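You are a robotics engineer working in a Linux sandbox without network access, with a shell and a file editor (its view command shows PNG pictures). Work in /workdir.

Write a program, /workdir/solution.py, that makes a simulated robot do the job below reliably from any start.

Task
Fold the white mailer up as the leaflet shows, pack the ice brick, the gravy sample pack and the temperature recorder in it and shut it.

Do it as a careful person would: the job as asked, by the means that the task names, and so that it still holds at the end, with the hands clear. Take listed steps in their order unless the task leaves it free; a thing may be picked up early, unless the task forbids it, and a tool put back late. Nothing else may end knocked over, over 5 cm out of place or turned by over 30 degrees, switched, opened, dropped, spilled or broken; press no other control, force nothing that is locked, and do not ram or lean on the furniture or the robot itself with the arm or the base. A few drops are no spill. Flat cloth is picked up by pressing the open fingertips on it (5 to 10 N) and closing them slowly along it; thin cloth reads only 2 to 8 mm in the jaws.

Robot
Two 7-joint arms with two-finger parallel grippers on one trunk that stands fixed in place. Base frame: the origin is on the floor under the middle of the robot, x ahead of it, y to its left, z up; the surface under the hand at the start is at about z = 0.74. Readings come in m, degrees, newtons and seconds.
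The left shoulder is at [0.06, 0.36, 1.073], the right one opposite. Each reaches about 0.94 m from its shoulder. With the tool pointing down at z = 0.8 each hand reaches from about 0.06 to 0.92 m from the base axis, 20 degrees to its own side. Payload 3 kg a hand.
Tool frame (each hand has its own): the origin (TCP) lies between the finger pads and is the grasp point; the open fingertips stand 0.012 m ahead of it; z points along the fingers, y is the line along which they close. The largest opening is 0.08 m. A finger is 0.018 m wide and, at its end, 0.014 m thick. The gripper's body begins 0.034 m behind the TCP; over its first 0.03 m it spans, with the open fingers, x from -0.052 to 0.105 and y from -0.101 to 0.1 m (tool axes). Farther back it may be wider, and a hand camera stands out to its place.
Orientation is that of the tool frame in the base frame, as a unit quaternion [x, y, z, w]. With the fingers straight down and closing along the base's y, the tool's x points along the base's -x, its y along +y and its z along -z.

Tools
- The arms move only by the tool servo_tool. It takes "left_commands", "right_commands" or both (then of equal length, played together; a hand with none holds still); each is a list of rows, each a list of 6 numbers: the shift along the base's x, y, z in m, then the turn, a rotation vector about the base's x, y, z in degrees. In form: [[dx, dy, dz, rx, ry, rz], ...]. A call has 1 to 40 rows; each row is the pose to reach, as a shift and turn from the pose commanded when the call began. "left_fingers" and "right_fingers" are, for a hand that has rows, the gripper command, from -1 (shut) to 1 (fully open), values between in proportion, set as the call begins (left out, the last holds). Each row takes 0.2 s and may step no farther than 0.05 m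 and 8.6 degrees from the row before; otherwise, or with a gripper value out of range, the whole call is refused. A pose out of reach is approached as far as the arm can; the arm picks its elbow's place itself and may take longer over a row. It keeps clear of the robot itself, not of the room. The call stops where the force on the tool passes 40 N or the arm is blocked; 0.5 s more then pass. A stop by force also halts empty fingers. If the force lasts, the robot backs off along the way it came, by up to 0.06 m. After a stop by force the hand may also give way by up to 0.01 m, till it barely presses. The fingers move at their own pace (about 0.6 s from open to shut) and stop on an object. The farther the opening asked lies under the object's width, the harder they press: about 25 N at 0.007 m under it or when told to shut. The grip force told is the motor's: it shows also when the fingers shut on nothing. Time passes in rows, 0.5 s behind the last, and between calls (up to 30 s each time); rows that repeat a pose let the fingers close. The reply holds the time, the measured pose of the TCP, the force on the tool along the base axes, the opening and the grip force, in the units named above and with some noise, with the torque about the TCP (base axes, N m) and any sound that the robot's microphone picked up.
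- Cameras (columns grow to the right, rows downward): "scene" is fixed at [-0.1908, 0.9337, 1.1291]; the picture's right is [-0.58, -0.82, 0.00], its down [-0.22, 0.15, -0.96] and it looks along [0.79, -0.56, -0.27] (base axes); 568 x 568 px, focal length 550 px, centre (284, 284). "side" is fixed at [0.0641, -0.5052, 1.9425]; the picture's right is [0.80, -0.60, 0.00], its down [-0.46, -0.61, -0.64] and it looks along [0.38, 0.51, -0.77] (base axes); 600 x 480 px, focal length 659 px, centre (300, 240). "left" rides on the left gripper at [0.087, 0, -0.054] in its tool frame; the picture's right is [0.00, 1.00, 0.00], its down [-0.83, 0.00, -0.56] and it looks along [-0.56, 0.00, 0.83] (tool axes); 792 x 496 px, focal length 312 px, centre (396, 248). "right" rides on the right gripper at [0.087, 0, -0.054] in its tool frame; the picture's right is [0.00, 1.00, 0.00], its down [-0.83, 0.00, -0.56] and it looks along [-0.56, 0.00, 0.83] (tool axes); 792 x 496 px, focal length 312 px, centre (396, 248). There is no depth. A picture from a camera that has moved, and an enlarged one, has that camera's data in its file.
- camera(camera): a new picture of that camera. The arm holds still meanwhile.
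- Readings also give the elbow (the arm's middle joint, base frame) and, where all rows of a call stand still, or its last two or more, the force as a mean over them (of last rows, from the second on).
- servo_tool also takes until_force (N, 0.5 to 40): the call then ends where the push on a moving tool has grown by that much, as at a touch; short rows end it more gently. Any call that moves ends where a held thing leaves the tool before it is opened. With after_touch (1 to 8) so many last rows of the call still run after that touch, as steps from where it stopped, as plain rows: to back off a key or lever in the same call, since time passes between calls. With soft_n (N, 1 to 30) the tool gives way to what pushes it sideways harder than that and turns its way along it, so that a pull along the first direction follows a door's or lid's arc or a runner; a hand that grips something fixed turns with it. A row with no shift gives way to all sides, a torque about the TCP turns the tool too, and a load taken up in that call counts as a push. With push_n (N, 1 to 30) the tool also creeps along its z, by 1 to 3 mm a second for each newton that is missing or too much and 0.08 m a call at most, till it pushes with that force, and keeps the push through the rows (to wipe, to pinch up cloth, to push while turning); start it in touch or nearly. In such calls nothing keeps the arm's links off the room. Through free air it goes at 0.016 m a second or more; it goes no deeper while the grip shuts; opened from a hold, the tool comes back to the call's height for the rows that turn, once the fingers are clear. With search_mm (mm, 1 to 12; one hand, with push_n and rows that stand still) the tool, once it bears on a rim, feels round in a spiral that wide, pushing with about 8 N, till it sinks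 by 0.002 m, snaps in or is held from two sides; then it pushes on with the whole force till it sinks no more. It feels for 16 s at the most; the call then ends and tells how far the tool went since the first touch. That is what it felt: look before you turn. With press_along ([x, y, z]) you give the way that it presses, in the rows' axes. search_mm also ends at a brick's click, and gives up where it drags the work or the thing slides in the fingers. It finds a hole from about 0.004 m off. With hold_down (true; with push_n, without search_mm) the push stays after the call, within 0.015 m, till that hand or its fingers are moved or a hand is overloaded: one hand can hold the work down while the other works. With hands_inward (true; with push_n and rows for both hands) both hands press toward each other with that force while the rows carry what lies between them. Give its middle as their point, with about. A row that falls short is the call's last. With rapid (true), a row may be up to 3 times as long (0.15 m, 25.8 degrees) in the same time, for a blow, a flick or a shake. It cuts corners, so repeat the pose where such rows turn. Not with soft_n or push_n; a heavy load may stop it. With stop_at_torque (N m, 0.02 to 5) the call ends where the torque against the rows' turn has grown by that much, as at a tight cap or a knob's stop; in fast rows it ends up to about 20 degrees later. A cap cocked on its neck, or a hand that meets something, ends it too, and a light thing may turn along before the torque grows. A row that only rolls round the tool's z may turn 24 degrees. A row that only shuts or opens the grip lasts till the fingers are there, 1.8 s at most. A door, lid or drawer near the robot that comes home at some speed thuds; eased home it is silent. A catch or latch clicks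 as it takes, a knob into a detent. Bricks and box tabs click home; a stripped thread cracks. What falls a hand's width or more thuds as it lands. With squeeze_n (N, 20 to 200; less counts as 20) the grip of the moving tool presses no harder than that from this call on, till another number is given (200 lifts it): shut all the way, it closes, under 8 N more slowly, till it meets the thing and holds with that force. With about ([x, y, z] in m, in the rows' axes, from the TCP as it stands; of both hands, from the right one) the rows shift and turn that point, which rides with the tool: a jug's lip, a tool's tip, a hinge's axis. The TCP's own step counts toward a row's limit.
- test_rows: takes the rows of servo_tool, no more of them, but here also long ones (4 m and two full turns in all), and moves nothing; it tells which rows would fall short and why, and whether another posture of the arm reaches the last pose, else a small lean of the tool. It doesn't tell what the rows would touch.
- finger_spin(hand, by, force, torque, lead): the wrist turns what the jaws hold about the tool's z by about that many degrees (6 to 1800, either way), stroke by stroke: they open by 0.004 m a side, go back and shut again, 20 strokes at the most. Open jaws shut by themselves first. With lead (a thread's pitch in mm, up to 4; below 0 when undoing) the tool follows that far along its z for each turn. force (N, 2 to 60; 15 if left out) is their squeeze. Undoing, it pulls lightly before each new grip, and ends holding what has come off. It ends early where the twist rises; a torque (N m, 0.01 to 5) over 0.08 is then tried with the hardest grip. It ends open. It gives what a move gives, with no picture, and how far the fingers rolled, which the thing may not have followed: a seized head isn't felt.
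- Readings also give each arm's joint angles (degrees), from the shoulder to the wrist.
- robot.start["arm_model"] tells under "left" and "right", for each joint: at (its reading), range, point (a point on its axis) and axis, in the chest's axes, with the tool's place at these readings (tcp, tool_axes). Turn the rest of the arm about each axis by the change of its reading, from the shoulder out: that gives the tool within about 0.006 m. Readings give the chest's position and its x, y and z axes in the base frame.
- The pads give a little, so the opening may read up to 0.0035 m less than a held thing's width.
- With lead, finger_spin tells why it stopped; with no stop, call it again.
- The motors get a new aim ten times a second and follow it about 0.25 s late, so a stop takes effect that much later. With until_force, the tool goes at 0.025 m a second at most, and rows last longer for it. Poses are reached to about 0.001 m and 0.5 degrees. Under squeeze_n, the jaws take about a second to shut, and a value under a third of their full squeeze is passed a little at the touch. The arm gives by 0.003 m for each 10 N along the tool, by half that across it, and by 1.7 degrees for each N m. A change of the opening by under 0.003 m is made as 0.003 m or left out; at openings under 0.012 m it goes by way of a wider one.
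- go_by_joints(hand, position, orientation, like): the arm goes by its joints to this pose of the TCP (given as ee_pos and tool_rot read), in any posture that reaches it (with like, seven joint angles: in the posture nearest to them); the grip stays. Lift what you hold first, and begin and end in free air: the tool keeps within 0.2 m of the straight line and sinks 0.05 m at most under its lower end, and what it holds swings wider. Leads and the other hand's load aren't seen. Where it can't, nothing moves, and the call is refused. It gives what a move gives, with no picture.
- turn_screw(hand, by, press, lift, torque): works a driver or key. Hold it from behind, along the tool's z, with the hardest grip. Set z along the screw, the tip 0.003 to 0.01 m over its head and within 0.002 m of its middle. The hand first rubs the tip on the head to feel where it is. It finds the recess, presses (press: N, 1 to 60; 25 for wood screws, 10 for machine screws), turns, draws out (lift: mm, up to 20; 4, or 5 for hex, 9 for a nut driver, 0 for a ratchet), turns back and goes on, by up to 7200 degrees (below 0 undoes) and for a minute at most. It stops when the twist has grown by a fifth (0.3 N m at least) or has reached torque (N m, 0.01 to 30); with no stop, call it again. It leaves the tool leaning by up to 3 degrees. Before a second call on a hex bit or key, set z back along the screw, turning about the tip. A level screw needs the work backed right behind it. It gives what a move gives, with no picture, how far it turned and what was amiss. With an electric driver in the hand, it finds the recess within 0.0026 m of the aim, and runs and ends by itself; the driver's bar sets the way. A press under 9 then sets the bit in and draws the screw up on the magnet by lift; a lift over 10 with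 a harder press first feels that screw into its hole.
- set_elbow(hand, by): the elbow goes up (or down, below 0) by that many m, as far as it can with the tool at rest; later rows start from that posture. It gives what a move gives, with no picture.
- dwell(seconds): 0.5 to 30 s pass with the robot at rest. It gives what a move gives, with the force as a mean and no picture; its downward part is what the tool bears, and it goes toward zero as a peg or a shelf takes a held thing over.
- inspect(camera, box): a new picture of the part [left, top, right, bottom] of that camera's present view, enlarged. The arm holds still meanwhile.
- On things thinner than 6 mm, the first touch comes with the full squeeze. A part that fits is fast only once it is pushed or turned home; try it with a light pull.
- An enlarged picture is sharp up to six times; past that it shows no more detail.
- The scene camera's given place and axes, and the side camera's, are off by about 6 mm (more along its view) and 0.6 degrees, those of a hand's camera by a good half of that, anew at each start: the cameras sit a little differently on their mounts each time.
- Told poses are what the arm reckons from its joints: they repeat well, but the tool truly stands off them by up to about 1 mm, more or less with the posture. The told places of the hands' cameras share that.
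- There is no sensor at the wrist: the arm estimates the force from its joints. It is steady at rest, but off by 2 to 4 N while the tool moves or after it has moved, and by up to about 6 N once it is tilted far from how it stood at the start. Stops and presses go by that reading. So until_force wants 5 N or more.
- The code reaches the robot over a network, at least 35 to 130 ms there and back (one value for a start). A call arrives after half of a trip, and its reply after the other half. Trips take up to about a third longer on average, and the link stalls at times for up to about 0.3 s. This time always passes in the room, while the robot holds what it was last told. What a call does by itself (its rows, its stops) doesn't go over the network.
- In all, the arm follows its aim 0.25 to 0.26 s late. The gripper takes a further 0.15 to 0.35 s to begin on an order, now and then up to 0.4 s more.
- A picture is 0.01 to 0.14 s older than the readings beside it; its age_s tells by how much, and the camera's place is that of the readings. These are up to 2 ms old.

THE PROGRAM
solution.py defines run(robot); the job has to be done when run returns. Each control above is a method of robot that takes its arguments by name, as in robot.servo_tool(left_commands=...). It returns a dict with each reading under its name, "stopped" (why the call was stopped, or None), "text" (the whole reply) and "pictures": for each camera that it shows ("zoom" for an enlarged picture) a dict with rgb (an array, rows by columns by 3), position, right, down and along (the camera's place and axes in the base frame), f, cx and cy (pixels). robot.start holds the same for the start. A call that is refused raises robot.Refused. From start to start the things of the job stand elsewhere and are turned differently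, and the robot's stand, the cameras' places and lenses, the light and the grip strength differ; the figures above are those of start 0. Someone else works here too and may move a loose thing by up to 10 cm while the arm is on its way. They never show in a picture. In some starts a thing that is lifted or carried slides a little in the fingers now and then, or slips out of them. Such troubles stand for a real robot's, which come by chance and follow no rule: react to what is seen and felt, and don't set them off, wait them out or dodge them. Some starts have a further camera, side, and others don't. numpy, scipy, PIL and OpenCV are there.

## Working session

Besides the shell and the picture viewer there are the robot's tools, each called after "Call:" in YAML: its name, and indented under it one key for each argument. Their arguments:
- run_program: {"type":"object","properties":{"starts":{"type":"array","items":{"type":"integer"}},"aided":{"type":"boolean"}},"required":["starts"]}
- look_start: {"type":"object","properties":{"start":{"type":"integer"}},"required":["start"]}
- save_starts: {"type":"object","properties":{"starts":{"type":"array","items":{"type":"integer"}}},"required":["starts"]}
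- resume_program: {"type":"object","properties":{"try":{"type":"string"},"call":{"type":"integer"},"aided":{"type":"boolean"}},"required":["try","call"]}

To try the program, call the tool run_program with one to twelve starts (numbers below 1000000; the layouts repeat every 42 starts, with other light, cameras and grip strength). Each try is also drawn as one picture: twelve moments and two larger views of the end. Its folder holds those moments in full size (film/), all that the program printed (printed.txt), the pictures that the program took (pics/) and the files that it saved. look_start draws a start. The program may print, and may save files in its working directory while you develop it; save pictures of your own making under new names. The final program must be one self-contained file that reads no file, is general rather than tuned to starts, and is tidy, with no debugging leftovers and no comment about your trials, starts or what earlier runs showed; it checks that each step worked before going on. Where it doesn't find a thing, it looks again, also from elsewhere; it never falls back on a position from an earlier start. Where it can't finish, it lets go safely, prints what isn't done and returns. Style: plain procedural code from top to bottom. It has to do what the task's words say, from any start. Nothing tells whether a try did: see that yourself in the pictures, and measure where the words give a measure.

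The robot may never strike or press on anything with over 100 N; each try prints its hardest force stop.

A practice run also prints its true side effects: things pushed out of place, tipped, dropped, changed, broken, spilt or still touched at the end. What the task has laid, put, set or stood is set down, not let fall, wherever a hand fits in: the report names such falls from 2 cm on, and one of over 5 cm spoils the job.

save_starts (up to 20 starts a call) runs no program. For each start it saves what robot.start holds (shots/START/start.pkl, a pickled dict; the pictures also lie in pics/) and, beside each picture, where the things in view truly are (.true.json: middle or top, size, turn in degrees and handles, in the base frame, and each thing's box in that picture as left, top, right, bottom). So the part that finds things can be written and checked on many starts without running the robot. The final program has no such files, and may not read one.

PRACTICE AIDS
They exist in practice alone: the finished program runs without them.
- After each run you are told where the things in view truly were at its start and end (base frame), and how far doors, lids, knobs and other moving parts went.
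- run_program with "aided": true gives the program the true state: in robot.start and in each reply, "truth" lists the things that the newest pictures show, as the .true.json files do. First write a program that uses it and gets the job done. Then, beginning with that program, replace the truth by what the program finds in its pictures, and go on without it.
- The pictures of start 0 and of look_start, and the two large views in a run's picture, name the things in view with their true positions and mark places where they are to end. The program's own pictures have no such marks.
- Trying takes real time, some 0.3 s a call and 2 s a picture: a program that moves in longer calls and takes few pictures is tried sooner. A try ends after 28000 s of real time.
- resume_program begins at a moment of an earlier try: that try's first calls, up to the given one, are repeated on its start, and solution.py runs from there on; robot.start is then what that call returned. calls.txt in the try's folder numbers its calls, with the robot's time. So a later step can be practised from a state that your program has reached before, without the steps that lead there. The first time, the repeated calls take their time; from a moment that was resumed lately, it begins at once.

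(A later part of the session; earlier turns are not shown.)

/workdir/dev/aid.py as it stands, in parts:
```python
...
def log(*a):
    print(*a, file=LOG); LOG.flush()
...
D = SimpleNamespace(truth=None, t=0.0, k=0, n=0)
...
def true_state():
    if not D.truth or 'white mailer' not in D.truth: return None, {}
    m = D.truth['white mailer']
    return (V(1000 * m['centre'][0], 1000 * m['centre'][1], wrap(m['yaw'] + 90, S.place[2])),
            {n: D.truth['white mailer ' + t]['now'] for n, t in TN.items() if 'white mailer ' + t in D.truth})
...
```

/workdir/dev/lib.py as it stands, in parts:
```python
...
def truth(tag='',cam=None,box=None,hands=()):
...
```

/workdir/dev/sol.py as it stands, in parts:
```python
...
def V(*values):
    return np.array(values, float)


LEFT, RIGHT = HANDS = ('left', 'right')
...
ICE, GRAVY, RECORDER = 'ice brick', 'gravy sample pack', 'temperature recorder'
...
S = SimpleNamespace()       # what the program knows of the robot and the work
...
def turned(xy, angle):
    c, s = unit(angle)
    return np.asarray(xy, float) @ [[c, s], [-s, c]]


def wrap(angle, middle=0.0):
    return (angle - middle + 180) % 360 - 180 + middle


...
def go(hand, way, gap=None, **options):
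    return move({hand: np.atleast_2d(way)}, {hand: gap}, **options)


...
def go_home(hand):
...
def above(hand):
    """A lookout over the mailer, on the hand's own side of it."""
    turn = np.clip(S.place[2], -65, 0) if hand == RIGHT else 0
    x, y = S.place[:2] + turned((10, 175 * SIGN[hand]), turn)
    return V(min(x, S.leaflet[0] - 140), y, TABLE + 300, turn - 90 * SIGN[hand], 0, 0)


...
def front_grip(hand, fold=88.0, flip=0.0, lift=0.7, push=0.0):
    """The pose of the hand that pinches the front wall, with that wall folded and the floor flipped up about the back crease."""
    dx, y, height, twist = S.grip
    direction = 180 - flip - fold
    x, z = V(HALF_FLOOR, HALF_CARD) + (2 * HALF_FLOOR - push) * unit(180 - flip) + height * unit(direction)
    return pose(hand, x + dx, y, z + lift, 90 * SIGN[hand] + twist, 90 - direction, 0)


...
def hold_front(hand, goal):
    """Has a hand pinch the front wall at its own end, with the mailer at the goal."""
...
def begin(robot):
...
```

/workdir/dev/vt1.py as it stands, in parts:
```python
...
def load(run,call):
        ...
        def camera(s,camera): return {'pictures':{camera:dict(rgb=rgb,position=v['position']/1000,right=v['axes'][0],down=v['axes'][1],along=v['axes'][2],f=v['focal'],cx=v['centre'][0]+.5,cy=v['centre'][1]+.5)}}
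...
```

```bash
cd /workdir; grep -h "^P temperature" runs/0[789]*_start*/log.txt 2>/dev/null | cut -c1-150 | tail -40; sed -n 120,175p dev/aid.py
```

```text
P temperature recorder True i[ 2.4 26.6 11.   1.8  0. ] g[  2.1 -28.4  11.   -0.2   0. ] t[ 2.7  0.6 28.  -0.2  0. ]
P temperature recorder True i[ 2.  27.2 11.   1.9  0. ] g[  3.8 -27.8  11.   -0.1   0. ] t[ 2.9  0.2 28.  -0.1  0. ]
P temperature recorder True i[ 2.4 28.8 11.   0.5  0. ] g[  3.  -27.2  11.    0.5   0. ] t[ 3.7  0.8 28.   0.5  0. ]
P temperature recorder True i[ 2.3 26.6 11.   0.9  0. ] g[  2.2 -27.4  11.   -0.1   0. ] t[ 3.7  0.6 28.  -0.1  0. ]
P temperature recorder True i[ 2.3 27.8 11.   1.3  0. ] g[  2.6 -27.2  11.    0.3   0. ] t[ 2.9  0.8 28.  -0.7  0. ]
P temperature recorder True i[ 3.2 30.6 11.   0.2  0. ] g[  3.4 -27.4  11.    0.2   0. ] t[ 2.3 -0.4 28.   0.2  0. ]
P temperature recorder True i[ 2.6 27.4 11.  -0.7  0. ] g[  3.  -28.6  11.   -0.7   0. ] t[ 2.8 -0.6 28.   0.3  0. ]
P temperature recorder False i[ 2.  27.4 11.   0.3  0. ] g[  2.3 -29.6  11.    0.3   0. ] t[ -22.  -199.7    8.    -0.7    0. ]
P temperature recorder True i[ 1.6 27.6 11.   0.4  0. ] g[  2.  -29.4  11.    0.4   0. ] t[ 2.8 -1.4 28.   0.4  0. ]
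P temperature recorder False i[  1.7 -34.1  11.   -0.1   0. ] g[  2.7 -29.1  28.   -0.1 180. ] t[  -6.5 -121.1    8.    -0.1    0. ]
P temperature recorder False i[  1.  -33.9  11.   -0.1   0. ] g[  3.  -29.9  28.   -0.1 180. ] t[ -94.3 -142.7    8.    -3.1    0. ]
P temperature recorder True i[  1.2 -33.9  11.   -0.    0. ] g[  3.2 -28.9  28.   -0.  180. ] t[  1.2 -74.9  31.   -0.   50. ]
P temperature recorder True
P temperature recorder True
P temperature recorder True
P temperature recorder True
P temperature recorder True
P temperature recorder True
P temperature recorder True
P temperature recorder True
P temperature recorder True
P temperature recorder True
P temperature recorder True
P temperature recorder True
P temperature recorder True
P temperature recorder True
P temperature recorder True
P temperature recorder True
P temperature recorder False
P temperature recorder True
P temperature recorder True
P temperature recorder True
P temperature recorder True
P temperature recorder True
P temperature recorder True
P temperature recorder True
P temperature recorder True
P temperature recorder True
P temperature recorder True
P temperature recorder True
        if not ok and STRICT: raise SystemExit
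        return ok
    _achieve(act, checked if check else None, *args)
_begin = begin
def begin(robot):
    if BLOB:
        b = pickle.loads(zlib.decompress(base64.b64decode(BLOB))); vars(S).update(b['S']); S.robot = Proxy(robot); D.n = b['n']
    else: _begin(Proxy(robot))
_run = run
def run(robot):
    try: _run(robot)
    except SystemExit: log('EXIT')
    except Exception: log(traceback.format_exc()); raise
    log('END', D.t, D.n)
```

```bash
cd /workdir; python3 - <<'E'
from PIL import Image, ImageDraw
fs=['477_right','480_right','485_left','496_right','505_right','521_right','523_right','537_right','552_right']
W=Image.new('RGB',(528*3,331*3))
for i,f in enumerate(fs):
    im=Image.open(f'runs/101_start90/pics/{f}.png').convert('RGB').resize((528,331),Image.LANCZOS)
    ImageDraw.Draw(im).text((5,5),f,fill='red')
    W.paste(im,((i%3)*528,(i//3)*331))
W.save('/tmp/m90.png')
E
```

```text
(no output)
```

View /tmp/m90.png

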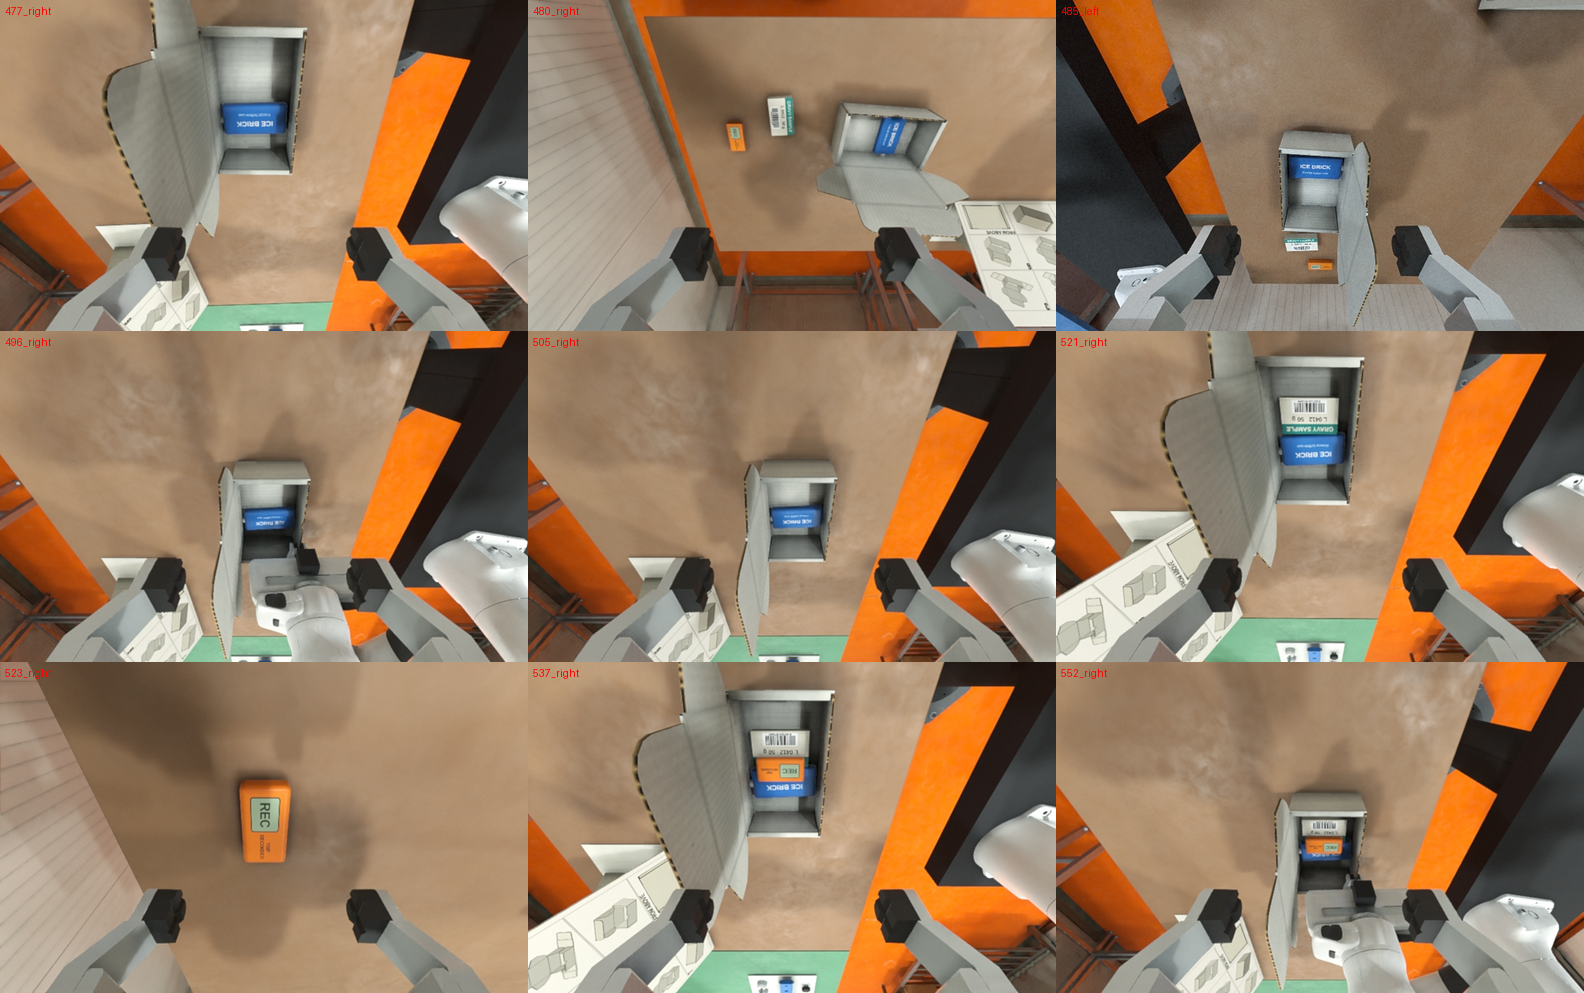

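```bash
cd /workdir; sed -n 448,520p dev/sol.py; sed -n 713,779p dev/sol.py; cat runs/101_start90/pics/477_right.json | head -c 600; sed -n 956,1073p dev/sol.py
```

```text
def camera_frame(view):
    """The place and the axes of a picture's camera, corrected by how it was found to sit on its mount."""
    mount = S.mount[view.hand]
    return view.position + mount[:3] @ view.axes, Rotation.from_rotvec(mount[3:], degrees=True).as_matrix() @ view.axes


def project(view, points):
    eye, axes = camera_frame(view)
    local = (points - eye) @ axes.T
    return view.centre + view.focal * local[..., :2] / np.maximum(local[..., 2:], 1.0)


def rays(view, pixels):
    return np.c_[(pixels - view.centre) / view.focal, np.ones(len(pixels))] @ camera_frame(view)[1]


def on_level(view, pixels, height):
    """Where the rays through these pixels meet the level at a height over the table."""
    eye, directions = camera_frame(view)[0], rays(view, pixels)
    return eye[:2] + directions[:, :2] * (TABLE + height - eye[2]) / np.minimum(directions[:, 2:], -1e-3)


def sample(image, pixels, outside=np.nan):
    return map_coordinates(image, [pixels[..., 1], pixels[..., 0]], order=1, cval=outside)


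def table_grid(xs, ys):
    return np.stack(np.meshgrid(xs, ys, [TABLE], indexing='ij'), -1)[:, :, 0]


def robot_mask(view):
    """The part of a picture that the camera's own fingers and the other arm may hide."""
    eye, axes = camera_frame(view)
    mask = np.zeros(view.rgb.shape[:2], np.uint8)
    for hand in HANDS:
        q, half = measured(hand), opening(hand) / 2
        balls = [(0, k * (half + y), z, r) for k in (-1, 1) for y, z, r in ((7, 4, 14), (10, -9, 14), (16, -22, 16), (22, -34, 18))]
        if hand != view.hand:
            balls += [(0, y, z, 34) for y in range(-80, 81, 32) for z in (-56, -85)] + [(87, 0, -54, 24), (-42, 0, -62, 24)]
            balls += [(0, 0, z, 65) for z in (-140, -190, -240)]
        centres = q[:3] + rotation(q).apply(np.array(balls, float)[:, :3])
        radii = [ball[3] for ball in balls]
        if hand != view.hand:
            centres = np.r_[centres, np.linspace(centres[-1], 1000 * np.array(S.reply[f'{hand}_elbow']), 8)]
            radii += [80] * 8
        for centre, radius in zip(centres, radii):
            depth = (centre - eye) @ axes[2]
            if depth > radius:
                size = view.focal * radius * np.sqrt(np.linalg.norm(centre - eye) / depth) / depth
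                cv2.circle(mask, tuple(int(v) for v in project(view, centre)), int(size), 1, -1)
    return mask > 0


def take_picture(hand):
    """A picture of a hand's camera, with `white`: how much bluer than the brown table each pixel is."""
    picture = S.robot.camera(camera=hand)['pictures'][hand]
    view = SimpleNamespace(hand=hand, rgb=picture['rgb'].astype(np.float32), position=1000 * np.array(picture['position']),
                           axes=np.array([picture['right'], picture['down'], picture['along']], float),
                           focal=picture['f'], centre=V(picture['cx'], picture['cy']) - 0.5)
    view.hidden = robot_mask(view)
    if hand not in S.brown:
        pixels = project(view, table_grid(range(410, 880, 8), range(-270, 600, 8))).reshape(-1, 2)
        colours = np.stack([sample(np.where(view.hidden, np.nan, view.rgb[..., c]), pixels) for c in range(3)], 1)
        colours = colours[~np.isnan(colours[:, 0])]
        blueness = colours[:, 2] / (colours[:, 0] + 1)
        S.brown[hand] = np.median(colours[np.abs(blueness - np.percentile(blueness, 20)) < 0.05], 0)
    red, _, blue = S.brown[hand]
    view.white = cv2.GaussianBlur(view.rgb[..., 2] - view.rgb[..., 0] * blue / red, (0, 0), 0.7) / red
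    view.white[view.hidden] = np.nan
    return view


# ---------------------------------------------------------------- finding the mailer
def item_colours(view, name):
    """The pixels of an item's telling colour, and all pixels that may belong to it."""
    red, green, blue = np.moveaxis(np.log((cv2.GaussianBlur(view.rgb, (0, 0), 0.8) + 8) / (S.brown[view.hand] + 8)), -1, 0)
    if name == ICE:
        telling = (blue - red > 1.1) & (blue - green > 0.5)
        whole = (blue - red > 0.62) & (blue - green > 0.28)
    elif name == GRAVY:
        telling = (green - red > 0.65) & (blue - green < 0.4)
        whole = (blue - red > 0.25) & ~((blue - red > 0.8) & (blue - green > 0.5))
    else:
        telling = (red - blue > 0.4) & (red - green > 0.12)
        whole = (red - blue > 0.24) & (red - green > 0.07)
    return telling & ~view.hidden, whole & ~view.hidden


def fit_outline(view, pixels, size):
    """Fits a block that lies on the table to a patch. Returns its [x, y, yaw] and the misfit in mm."""
    hull = cv2.convexHull(pixels.astype(np.float32))[:, 0]
    middle, sides, angle = cv2.minAreaRect(on_level(view, hull, size[2] / 2).astype(np.float32))
    directions = np.array([unit(a) for a in range(0, 360, 10)]).T
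    corners = np.array([(x, y, z) for x in (-0.5, 0.5) for y in (-0.5, 0.5) for z in (0, 1)]) * (size - [2, 2, 0])

    def errors(x):
        block = np.c_[x[:2] + turned(corners[:, :2], x[2]), TABLE + corners[:, 2]]
        return (project(view, block) @ directions).max(0) - (hull @ directions).max(0)

    fit = least_squares(errors, V(*middle, angle + 90 * (sides[0] < sides[1])))
    distance = np.linalg.norm(V(*fit.x[:2], TABLE) - view.position)
    return fit.x, np.sqrt(np.mean(fit.fun ** 2)) * distance / view.focal


def fit_item(view, name):
    """Where an item lies on the table in a picture, or None."""
    telling, whole = item_colours(view, name)
    rows, columns = np.nonzero(whole)
    pixels = np.c_[columns, rows].astype(float)
    if name == GRAVY:
        for shift in ((0, 0), (3, 3), (-3, 3), (3, -3), (-3, -3)):
            pixels = pixels[first_hits(view, pixels + shift, S.place, S.folds)[0] < 0]
        whole = np.zeros_like(whole)
        whole[pixels[:, 1].astype(int), pixels[:, 0].astype(int)] = True
    whole = cv2.morphologyEx(cv2.morphologyEx(whole.astype(np.uint8), cv2.MORPH_CLOSE, np.ones((3, 3))),
                             cv2.MORPH_OPEN, np.ones((3, 3)))
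    labels = cv2.connectedComponents(whole)[1]
    best, least = None, 5.0
    for label in 1 + np.flatnonzero(np.bincount(labels.ravel())[1:] > 150):
        told = telling[labels == label].sum() >= 8
        if told or name == GRAVY:       # label down, the gravy pack is plain white and known by its shape alone
            item, misfit = fit_outline(view, np.argwhere(labels == label)[:, ::-1], SIZE[name])
            misfit += 0 if told else 2.5
            if misfit < least and 200 < item[0] < 1000 and abs(item[1]) < 550:
                best, least = item, misfit
    return best


def find_item(name, first=None):
    """Looks for an item from a first pose, then from higher up, then over the whole table."""
    S.items.pop(name, None)
    for q in ([] if first is None else [first, raised(first, 300)]) + OVERVIEWS:
        go(RIGHT, [raised(S.pose[RIGHT], q[2] - TABLE), raised(q, S.pose[RIGHT][2] - TABLE), q], 80, rest=1)
        item = fit_item(take_picture(RIGHT), name)
        if item is not None:
            S.items[name] = item
            return q is first
    raise Setback(f'the {name} is not to be found')


{"position": [0.5219, -0.0227, 1.0845], "right": [-0.9979, 0.0652, 0.0024], "down": [0.0555, 0.8274, 0.5588], "along": [0.0344, 0.5579, -0.8293], "f": 311.7, "cx": 396.0, "cy": 248.0, "age_s": 0.045}def front_grip(hand, fold=88.0, flip=0.0, lift=0.7, push=0.0):
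    """The pose of the hand that pinches the front wall, with that wall folded and the floor flipped up about the back crease."""
    dx, y, height, twist = S.grip
    direction = 180 - flip - fold
    x, z = V(HALF_FLOOR, HALF_CARD) + (2 * HALF_FLOOR - push) * unit(180 - flip) + height * unit(direction)
    return pose(hand, x + dx, y, z + lift, 90 * SIGN[hand] + twist, 90 - direction, 0)


def update_grip(hand):
    """Notes how the mailer, as last seen, sits in the hand."""
    miss = S.pose[hand] - front_grip(hand)
    S.grip = S.grip + V(*turned(miss[:2], -S.place[2]), 0, wrap(miss[3]))


def pinches_card(hand):
    return 1.2 < opening(hand) < 5


def pinch_front(hand):
    """Takes the front wall near the hand's own end of it, from the other hand if that has it, and stands it upright."""
    other, k = OTHER[hand], SIGN[hand]
    taking_over = S.job[other] == 'front'
    if not taking_over:
        look(hand)
    fold = 88 if taking_over else np.clip(S.folds['front'] + 16, 60, 88)
    # A wall that leans more than the hand is caught farther from its crease.
    grip, S.grip = S.grip, V(0, FRONT_GRIP * k, 58.5 - 0.28 * (fold - S.folds['front']), 0)
    q = front_grip(hand, fold, lift=0)
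    inward = offset(0, -16 * k * taking_over)       # takes the camera down inside a raised side wall
    over = q + V(*rotation(q).apply([0, 0, -45]), 0, 0, 0) + inward
    if taking_over:
        go(hand, raised(over, 200) + offset(-20, 90 * k))
    travel(hand, over, 40 if taking_over else 80, 130 if taking_over else 170)
    go(hand, [q + inward, q], step=12)
    jaws(hand, 0)
    if not pinches_card(hand):
        S.grip = grip
        raise Setback('the fingers missed the front wall')
    S.job[hand] = 'front'
    S.grip[2] += measured(hand)[2] - q[2]
    if taking_over:
        release_front(other)
        go_home(other)
    go(hand, front_grip(hand, lift=0), step=4)
    go(hand, front_grip(hand, lift=-2), step=0.7, rest=3)
    S.grip[2] = measured(hand)[2] - TABLE - HALF_CARD
    go(hand, front_grip(hand))
    S.folds['front'] = 88
    S.unsure = S.unsure - {'front'} | {'back'}


def release_front(*hands):
    """Lets go of the front wall. A dip toward the crease wipes off card that clings to a pad."""
    for hand in hands:
        if S.job[hand] == 'front':
            if S.job[OTHER[hand]] is None:
                go_home(OTHER[hand])
            S.job[hand] = None
            jaws(hand, 40 if S.locked or S.job[OTHER[hand]] else 80)
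            if S.job[OTHER[hand]] != 'front':
                expect(front=88 if S.locked else 62)
                go(hand, S.pose[hand] + V(*rotation(S.pose[hand]).apply([0, 0, 8]), 0, 0, 0), step=2, rest=2)
            go(hand, S.pose[hand] + offset(0, 0, 110), step=25)


def off_leaflet(place, more=()):
    """The place, shifted as far as the mailer and some more points of its frame need to clear the leaflet's stand."""
    points = np.r_[rim_points(place, S.folds)[0][:, :2], place[:2] + turned(np.reshape(more, (-1, 2)), place[2])]
    return place - V(1, 1, 0) * max((points - S.leaflet).min(1).max() + 20, 0)


def push_place():
    return off_leaflet(PUSH_PLACE, [(0, 330), (100, 250), (-100, 250)])


def side_place(hand):
    """Where a hand works on its side of the mailer. The left one needs room in front of the leaflet."""
    x, y, turn = SIDE_PLACE[hand]
    return V(min(x, S.leaflet[0] - 218) if hand == LEFT else x, y, turn)


def route(start, goal):
    count = int(max(abs(goal[2] - start[2]) / 6, np.linalg.norm(goal[:2] - start[:2]) / 25)) + 2
    return [off_leaflet(place) for place in np.linspace(start, goal, count)]


def carry(hand, goal):
    """Drags the mailer to a place by its front wall, which is lifted a little."""
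    way = [front_grip(hand, lift=8)]
    for place in route(S.place, goal):
        S.place = place
        way.append(front_grip(hand, lift=8))
    expect(back=S.folds['back'])
    go(hand, way, step=25, turn=6)
    if abs(elbow_error(hand)) <= 75:
        mind_posture(hand)
    go(hand, front_grip(hand), step=4)


def hold_front(hand, goal):
    """Has a hand pinch the front wall at its own end, with the mailer at the goal."""
    other = OTHER[hand]
    for _ in range(6):
        if S.job[hand] != 'front':
            pinch_front(hand)
        if np.linalg.norm(S.place[:2] - goal[:2]) > 12 or abs(S.place[2] - goal[2]) > 3:
            go_home(other)
            carry(hand, goal)
        sound = pinches_card(hand) and abs(elbow_error(hand)) < 40
        if sound and S.unsure:
            look(other)
        if not sound or abs(S.grip[1] - FRONT_GRIP * SIGN[hand]) > 12 or abs(S.grip[0]) > 5:
            release_front(hand)
        elif np.linalg.norm(S.place[:2] - goal[:2]) <= 12 and abs(S.place[2] - goal[2]) <= 3:
            return
    raise Setback('the mailer does not stay in the fingers')
```

```bash
cd /workdir; cat > /tmp/ice.py <<'E'
import sys,json,numpy as np,cv2
from PIL import Image, ImageDraw
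def top(run,f,z,cx,cy,half=110,k=4):
    im=np.array(Image.open(f'runs/{run}/pics/{f}.png').convert('RGB')); j=json.load(open(f'runs/{run}/pics/{f}.json'))
    A=np.array([j['right'],j['down'],j['along']]); e=1000*np.array(j['position'])
    u=(np.arange(2*half*k)/k-half)
    X,Y=np.meshgrid(cx+u,cy-u)
    P=np.stack([X,Y,np.full_like(X,740+z)],-1)-e; L=P@A.T
    mx=(j['cx']-.5+j['f']*L[...,0]/L[...,2]).astype(np.float32); my=(j['cy']-.5+j['f']*L[...,1]/L[...,2]).astype(np.float32)
    return cv2.remap(im,mx,my,cv2.INTER_CUBIC)
if __name__=='__main__':
    fs=[('477_right',540,80),('485_left',540,80),('496_right',540,190),('505_right',540,190),('521_right',540,190),('537_right',540,190)]
    W=Image.new('RGB',(540*3,540*2))
    for i,(f,x,y) in enumerate(fs):
        im=Image.fromarray(top('101_start90',f,19,x,y,90,3)); d=ImageDraw.Draw(im); d.text((5,5),f,fill='red')
        for g in range(0,540,60): d.line([(0,g),(540,g)],fill=(255,255,0),width=1)
        W.paste(im,((i%3)*540,(i//3)*540))
    W.save('/tmp/m90.png')
E
python3 /tmp/ice.py
```

```text
(no output)
```

View /tmp/m90.png

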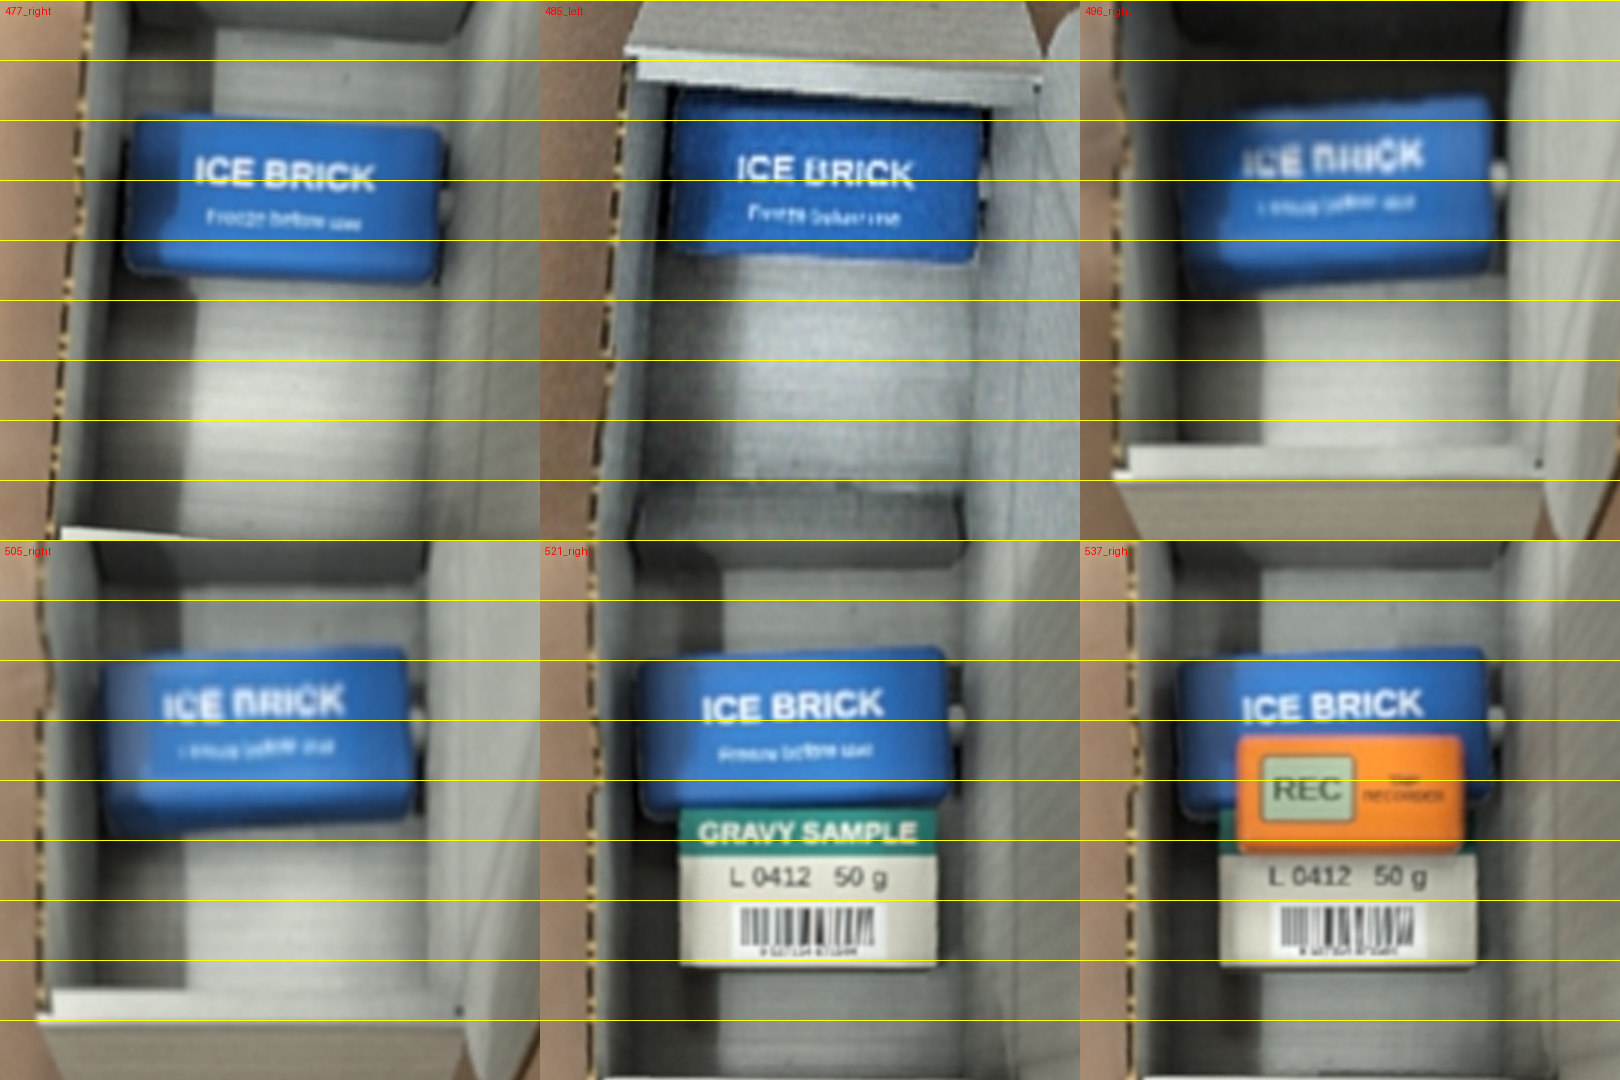

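```bash
cd /workdir; ls -d runs/09*_start*/state_13.pkl runs/100_start*/state_13.pkl 2>/dev/null | tail -12; cat dev/build.py; sed -n 250,383p dev/sol.py
```

```text
runs/092_start52/state_13.pkl
runs/092_start54/state_13.pkl
runs/092_start64/state_13.pkl
runs/092_start65/state_13.pkl
runs/092_start66/state_13.pkl
runs/092_start68/state_13.pkl
runs/092_start73/state_13.pkl
runs/098_start108/state_13.pkl
runs/098_start74/state_13.pkl
runs/098_start77/state_13.pkl
runs/098_start83/state_13.pkl
runs/098_start96/state_13.pkl
# usage: build.py [from=RUN:STEP] [last=STEP] [strict=1] [fallback=1] [extra=file]
import sys,pickle,base64,zlib,glob
o=dict(a.split('=') for a in sys.argv[1:])
blob='';skip=0
if 'from' in o:
    r,k=o['from'].split(':'); d=glob.glob(f'/workdir/runs/{int(r):03d}_*')[0] if r.isdigit() else '/workdir/runs/'+r; raw=open(f'{d}/state_{int(k):02d}.pkl','rb').read(); b=pickle.loads(raw)
    blob=base64.b64encode(zlib.compress(raw)).decode(); skip=int(o.get('as',b['k']))
    L=open(d+'/calls.txt').read().split('\n'); print('resume',d.split('/')[-1],'call',b['n'],'t',b['t'],'|',[l for l in L if l.startswith(f"{b['n']} ")])
s=open('/workdir/dev/sol.py').read()+open('/workdir/dev/aid.py').read()
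s+=f"BLOB={blob!r}\nSKIP={skip}\nLAST={o.get('last',99)}\nSTRICT={o.get('strict',0)}\nFALLBACK={o.get('fallback',0)}\n"
if 'extra' in o: s+=open(o['extra']).read()
open('/workdir/solution.py','w').write(s)

def opening(hand):
    return 1000 * S.reply[f'{hand}_finger_gap']


def force(hand):
    return np.array(S.reply[f'{hand}_contact_force'], float)


def note(reply):
    S.reply = reply
    S.clicks += sum(line.count('click') for line in reply['text'].split('\n') if line.startswith('heard'))


def dwell(seconds):
    note(S.robot.dwell(seconds=seconds))


def rows_for(hand, poses):
    start = S.pose[hand]
    back = rotation(start).inv()
    return [[float(v) for v in (*((q - start)[:3] / 1000), *(rotation(q) * back).as_rotvec(degrees=True))] for q in poses]


def in_steps(ways, step, turn):
    """Splits the hands' ways, which are played together, into steps of at most that length and turn."""
    steps = {hand: [S.pose[hand]] for hand in ways}
    for i in range(max(map(len, ways.values()))):
        legs = {hand: (steps[hand][-1], way[min(i, len(way) - 1)]) for hand, way in ways.items()}
        count = max(max(np.linalg.norm((b - a)[:3]) / step, np.linalg.norm((b - a)[3:]) / turn) for a, b in legs.values())
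        for hand, (a, b) in legs.items():
            steps[hand] += list(np.linspace(a, b, max(1, int(np.ceil(count - 1e-6))) + 1)[1:])
    return {hand: poses[1:] for hand, poses in steps.items()}


def move(ways, gaps=None, step=40.0, turn=8.0, rest=0, **options):
    """Takes the hands through their lists of poses. Returns False where a touch that was asked for ended the move."""
    steps = {hand: poses + poses[-1:] * rest for hand, poses in in_steps(ways, step, turn).items()}
    fingers = {f'{hand}_fingers': gap / 40 - 1 for hand, gap in (gaps or {}).items() if gap is not None}
    while any(steps.values()):
        rows = {f'{hand}_commands': rows_for(hand, poses[:40]) for hand, poses in steps.items()}
        note(S.robot.servo_tool(**rows, **fingers, **options))
        stopped = S.reply['stopped']
        if stopped:
            for hand in HANDS if 'limit' in stopped else steps:
                S.pose[hand] = measured(hand)
            if 'held thing' in stopped and not S.job[LEFT if 'left hand' in stopped else RIGHT]:
                row = int(re.search(r'row (\d+)', stopped)[1])
                steps = in_steps({hand: poses[row - 1:] for hand, poses in steps.items()}, step, turn)
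                continue
            if 'until_force' in options and 'limit' not in stopped:
                return False
            raise Setback(stopped)
        for hand, poses in steps.items():
            S.pose[hand], steps[hand] = poses[:40][-1], poses[40:]
        for hand in steps:
            if f'{hand} hand out of reach' in S.reply['text']:
                miss, S.pose[hand] = measured(hand) - S.pose[hand], measured(hand)
                if np.linalg.norm(miss[:3]) > 6 or np.linalg.norm(miss[3:]) > 5:
                    raise OutOfReach(f'the {hand} hand cannot get there')
                steps = in_steps(steps, step, turn) if steps[hand] else steps
    return True


def go(hand, way, gap=None, **options):
    return move({hand: np.atleast_2d(way)}, {hand: gap}, **options)


def jaws(hand, gap):
    go(hand, S.pose[hand], gap, rest=4)


def raised(q, height):
    return V(q[0], q[1], max(q[2], TABLE + height), *q[3:])


def travel(hand, q, gap=None, height=150.0, **options):
    """Goes up to a safe height, across, and down onto q, the last part slowly."""
    height = max(height, S.pose[hand][2] - TABLE, q[2] - TABLE)
    near = raised(q, min(height, q[2] - TABLE + 25))
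    way = [raised(S.pose[hand], height), raised(q, height)] + [near + (q - near) * t for t in (0, 0.4, 0.7, 0.9, 1)]
    go(hand, way, gap, **options)


def visit(hand, q, gap=None):
    """Rises, drawing in a stretched arm, then goes straight to a pose in free air."""
    if np.abs(q - S.pose[hand]).max() > 0.1 or (gap is not None and abs(gap - opening(hand)) > 3):
        up = raised(S.pose[hand], q[2] - TABLE)
        wrist = up[:2] - rotation(up).apply([0, 0, 210])[:2] - SHOULDER[hand]
        up[:2] -= wrist * max(0, 1 - 730 / np.linalg.norm(wrist))
        try:
            go(hand, [up, q], gap, rest=1)
        except OutOfReach:
            go(hand, q, gap, rest=1)


def go_by_joints(hand, q, like):
    try:
        note(S.robot.go_by_joints(hand=hand, position=(q[:3] / 1000).tolist(), orientation=rotation(q).as_quat().tolist(),
                                  like=like.tolist()))
    except S.robot.Refused:
        return False
    S.pose[hand] = q
    return True


def elbow_error(hand):
    return ELBOW_OUT - S.reply[f'{hand}_joint angles'][2]


def mind_posture(hand):
    """With the tool in free air, swings the elbow to a little outside the arm's plane, which leaves the other arm room."""
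    for _ in range(4):
        like, error = np.array(S.reply[f'{hand}_joint angles'], float), elbow_error(hand)
        if abs(error) < 8:
            break
        if abs(error) > 75:
            like[1] *= np.cos(np.radians(like[2]))
        else:
            error = np.clip(error, -30, 30)
        like[[0, 2]] += -error, error
        if not go_by_joints(hand, S.pose[hand], like):
            break


def go_home(hand):
    try:
        visit(hand, HOME[hand])
    except OutOfReach:
        if not go_by_joints(hand, HOME[hand], HOME_JOINTS):
            raise
    mind_posture(hand)
```

```bash
cd /workdir; cat > dev/x_ice.py <<'E'
def rel(tag):
    go(RIGHT, above(RIGHT), rest=1)
    r = S.robot.camera(camera=RIGHT)
    m, t = D.truth['white mailer'], D.truth[ICE]
    place, f = true_state(); c = 1000 * np.array(t['centre'])
    log('X', tag, 'tray', place, 'ice', turned(c[:2] - place[:2], -place[2]), round(wrap(2 * (t['yaw'] - place[2])) / 2, 1), 'back', f.get('back'), 'front', f.get('front'))
def drag(dy, step, lift, ease=False):
    way = []; start = S.place.copy(); n = int(abs(dy) / step) + 1
    go(LEFT, front_grip(LEFT, lift=lift), step=step if not ease else 2)
    for t in np.linspace(0, 1, n + 1)[1:]:
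        S.place = start + V(0, dy, 0) * ((1 - np.cos(np.pi * t)) / 2 if ease else t)
        way.append(front_grip(LEFT, lift=lift))
    go(LEFT, way, step=50)
    go(LEFT, front_grip(LEFT), step=4)
    rel(f'dy{dy} step{step} lift{lift} ease{ease}')
def run(robot):
    try:
        begin(robot)
        rel('start'); log(D.truth[ICE])
        hold_front(LEFT, S.place.copy()); rel('pinched')
        for step, lift, ease in ((8, 2, True), (8, 8, True), (25, 2, False), (25, 8, False), (25, 8, False)):
            drag(110, step, lift, ease); drag(-110, step, lift, ease)
        drag(110, 25, 8)
        go_home(RIGHT)
        go(LEFT, [front_grip(LEFT, flip=a) for a in np.linspace(0, 36, 19)], rest=8)
        go(LEFT, [front_grip(LEFT, flip=a) for a in np.linspace(36, 0, 19)], rest=2)
        rel('tipped')
    except Exception: log(traceback.format_exc())
E
python3 dev/build.py from=098_start108:13 extra=dev/x_ice.py
```

```text
resume 098_start108 call 384 t 917.0 | ['384 917.1 s camera']
```

Call:
resume_program:
  try: "098_start108"
  call: 384
  aided: true

```text
start 108: the program ran to its end; ended at 1023 s after 79 calls; force stops 0; side effects: sample box front is still touched; picture: runs/102_start108/film.png
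truly, at the start (base frame, m): white mailer middle [0.543, 0.3, 0.741], turned -120.0 degrees; ice brick middle [0.456, -0.079, 0.748], turned -102.0 degrees; white mailer inside top [0.547, 0.298, 0.743], turned -120.0 degrees; gravy sample pack middle [0.592, -0.045, 0.748], turned 60.0 degrees; temperature recorder middle [0.735, -0.112, 0.748], turned -5.0 degrees; white mailer left front ear middle [0.525, 0.451, 0.741], turned to -0.0 degrees (shut 90.0, open 0.0); white mailer left outer wall middle [0.61, 0.415, 0.741], turned to -0.0 degrees (shut 90.0, open 0.0); white mailer left wall top middle [0.63, 0.448, 0.741], turned to 0.0 degrees (shut 90.0, open 0.0); white mailer front wall middle [0.463, 0.347, 0.741], turned to 0.0 degrees (shut 90.0, open 0.0); white mailer left inner wall middle [0.648, 0.48, 0.741], turned to 0.0 degrees (shut 90.0, open 0.0); white mailer left back ear middle [0.684, 0.358, 0.741], turned to 0.0 degrees (shut 90.0, open 0.0); white mailer back wall middle [0.624, 0.253, 0.741], turned to -0.0 degrees (shut 90.0, open 0.0); white mailer right front ear middle [0.402, 0.242, 0.741], turned to -0.0 degrees (shut 90.0, open 0.0); white mailer right outer wall middle [0.476, 0.185, 0.741], turned to -0.0 degrees (shut 90.0, open 0.0); white mailer left lid wing middle [0.76, 0.304, 0.741], turned to 0.0 degrees (shut 90.0, open 0.0); white mailer lid middle [0.703, 0.206, 0.741], turned to -0.0 degrees (shut 90.0, open 0.0)
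truly, at the end (base frame, m): white mailer middle [0.55, 0.191, 0.742], turned -90.0 degrees; ice brick middle [0.553, 0.22, 0.752], turned -180.0 degrees; white mailer inside top [0.554, 0.191, 0.744], turned -90.0 degrees; gravy sample pack middle [0.759, -0.25, 0.748], turned 0.0 degrees; temperature recorder middle [0.46, -0.25, 0.748], turned 0.0 degrees; white mailer left front ear middle [0.517, 0.286, 0.776], turned to 89.5 degrees (shut 90.0, open 0.0); white mailer left wall top middle [0.55, 0.286, 0.811], turned to 89.1 degrees (shut 90.0, open 0.0); white mailer left inner wall middle [0.55, 0.282, 0.777], turned to 90.3 degrees (shut 90.0, open 0.0); white mailer left outer wall middle [0.55, 0.289, 0.777], turned to 89.6 degrees (shut 90.0, open 0.0); white mailer front wall middle [0.49, 0.191, 0.776], turned to 88.9 degrees (shut 90.0, open 0.0); white mailer left back ear middle [0.583, 0.286, 0.776], turned to 89.5 degrees (shut 90.0, open 0.0); white mailer back wall middle [0.609, 0.191, 0.777], turned to 89.6 degrees (shut 90.0, open 0.0); white mailer left lid wing middle [0.607, 0.303, 0.869], turned to 4.9 degrees (shut 90.0, open 0.0); white mailer lid middle [0.609, 0.191, 0.869], turned to 0.4 degrees (shut 90.0, open 0.0); white mailer right front ear middle [0.517, 0.096, 0.776], turned to 89.5 degrees (shut 90.0, open 0.0); white mailer right inner wall middle [0.55, 0.099, 0.777], turned to 91.5 degrees (shut 90.0, open 0.0)
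truly, parts that move: white mailer left front ear turns from 90 (shut) to 0 (open) degrees: -0 at the start, -0 to 146.5 on the way, 89.5 at the end; white mailer left outer wall turns from 90 (shut) to 0 (open) degrees: -0 at the start, -0.7 to 90.4 on the way, 89.6 at the end; white mailer left wall top turns from 90 (shut) to 0 (open) degrees: 0 at the start, -0.5 to 99.7 on the way, 89.1 at the end; white mailer front wall turns from 90 (shut) to 0 (open) degrees: 0 at the start, 0 to 108.7 on the way, 88.9 at the end; white mailer left inner wall turns from 90 (shut) to 0 (open) degrees: 0 at the start, 0 to 106.9 on the way, 90.3 at the end; white mailer left back ear turns from 90 (shut) to 0 (open) degrees: 0 at the start, -55.8 to 137.3 on the way, 89.5 at the end; white mailer back wall turns from 90 (shut) to 0 (open) degrees: -0 at the start, -0 to 155.3 on the way, 89.6 at the end; white mailer right front ear turns from 90 (shut) to 0 (open) degrees: -0 at the start, -0 to 145.3 on the way, 89.5 at the end
```

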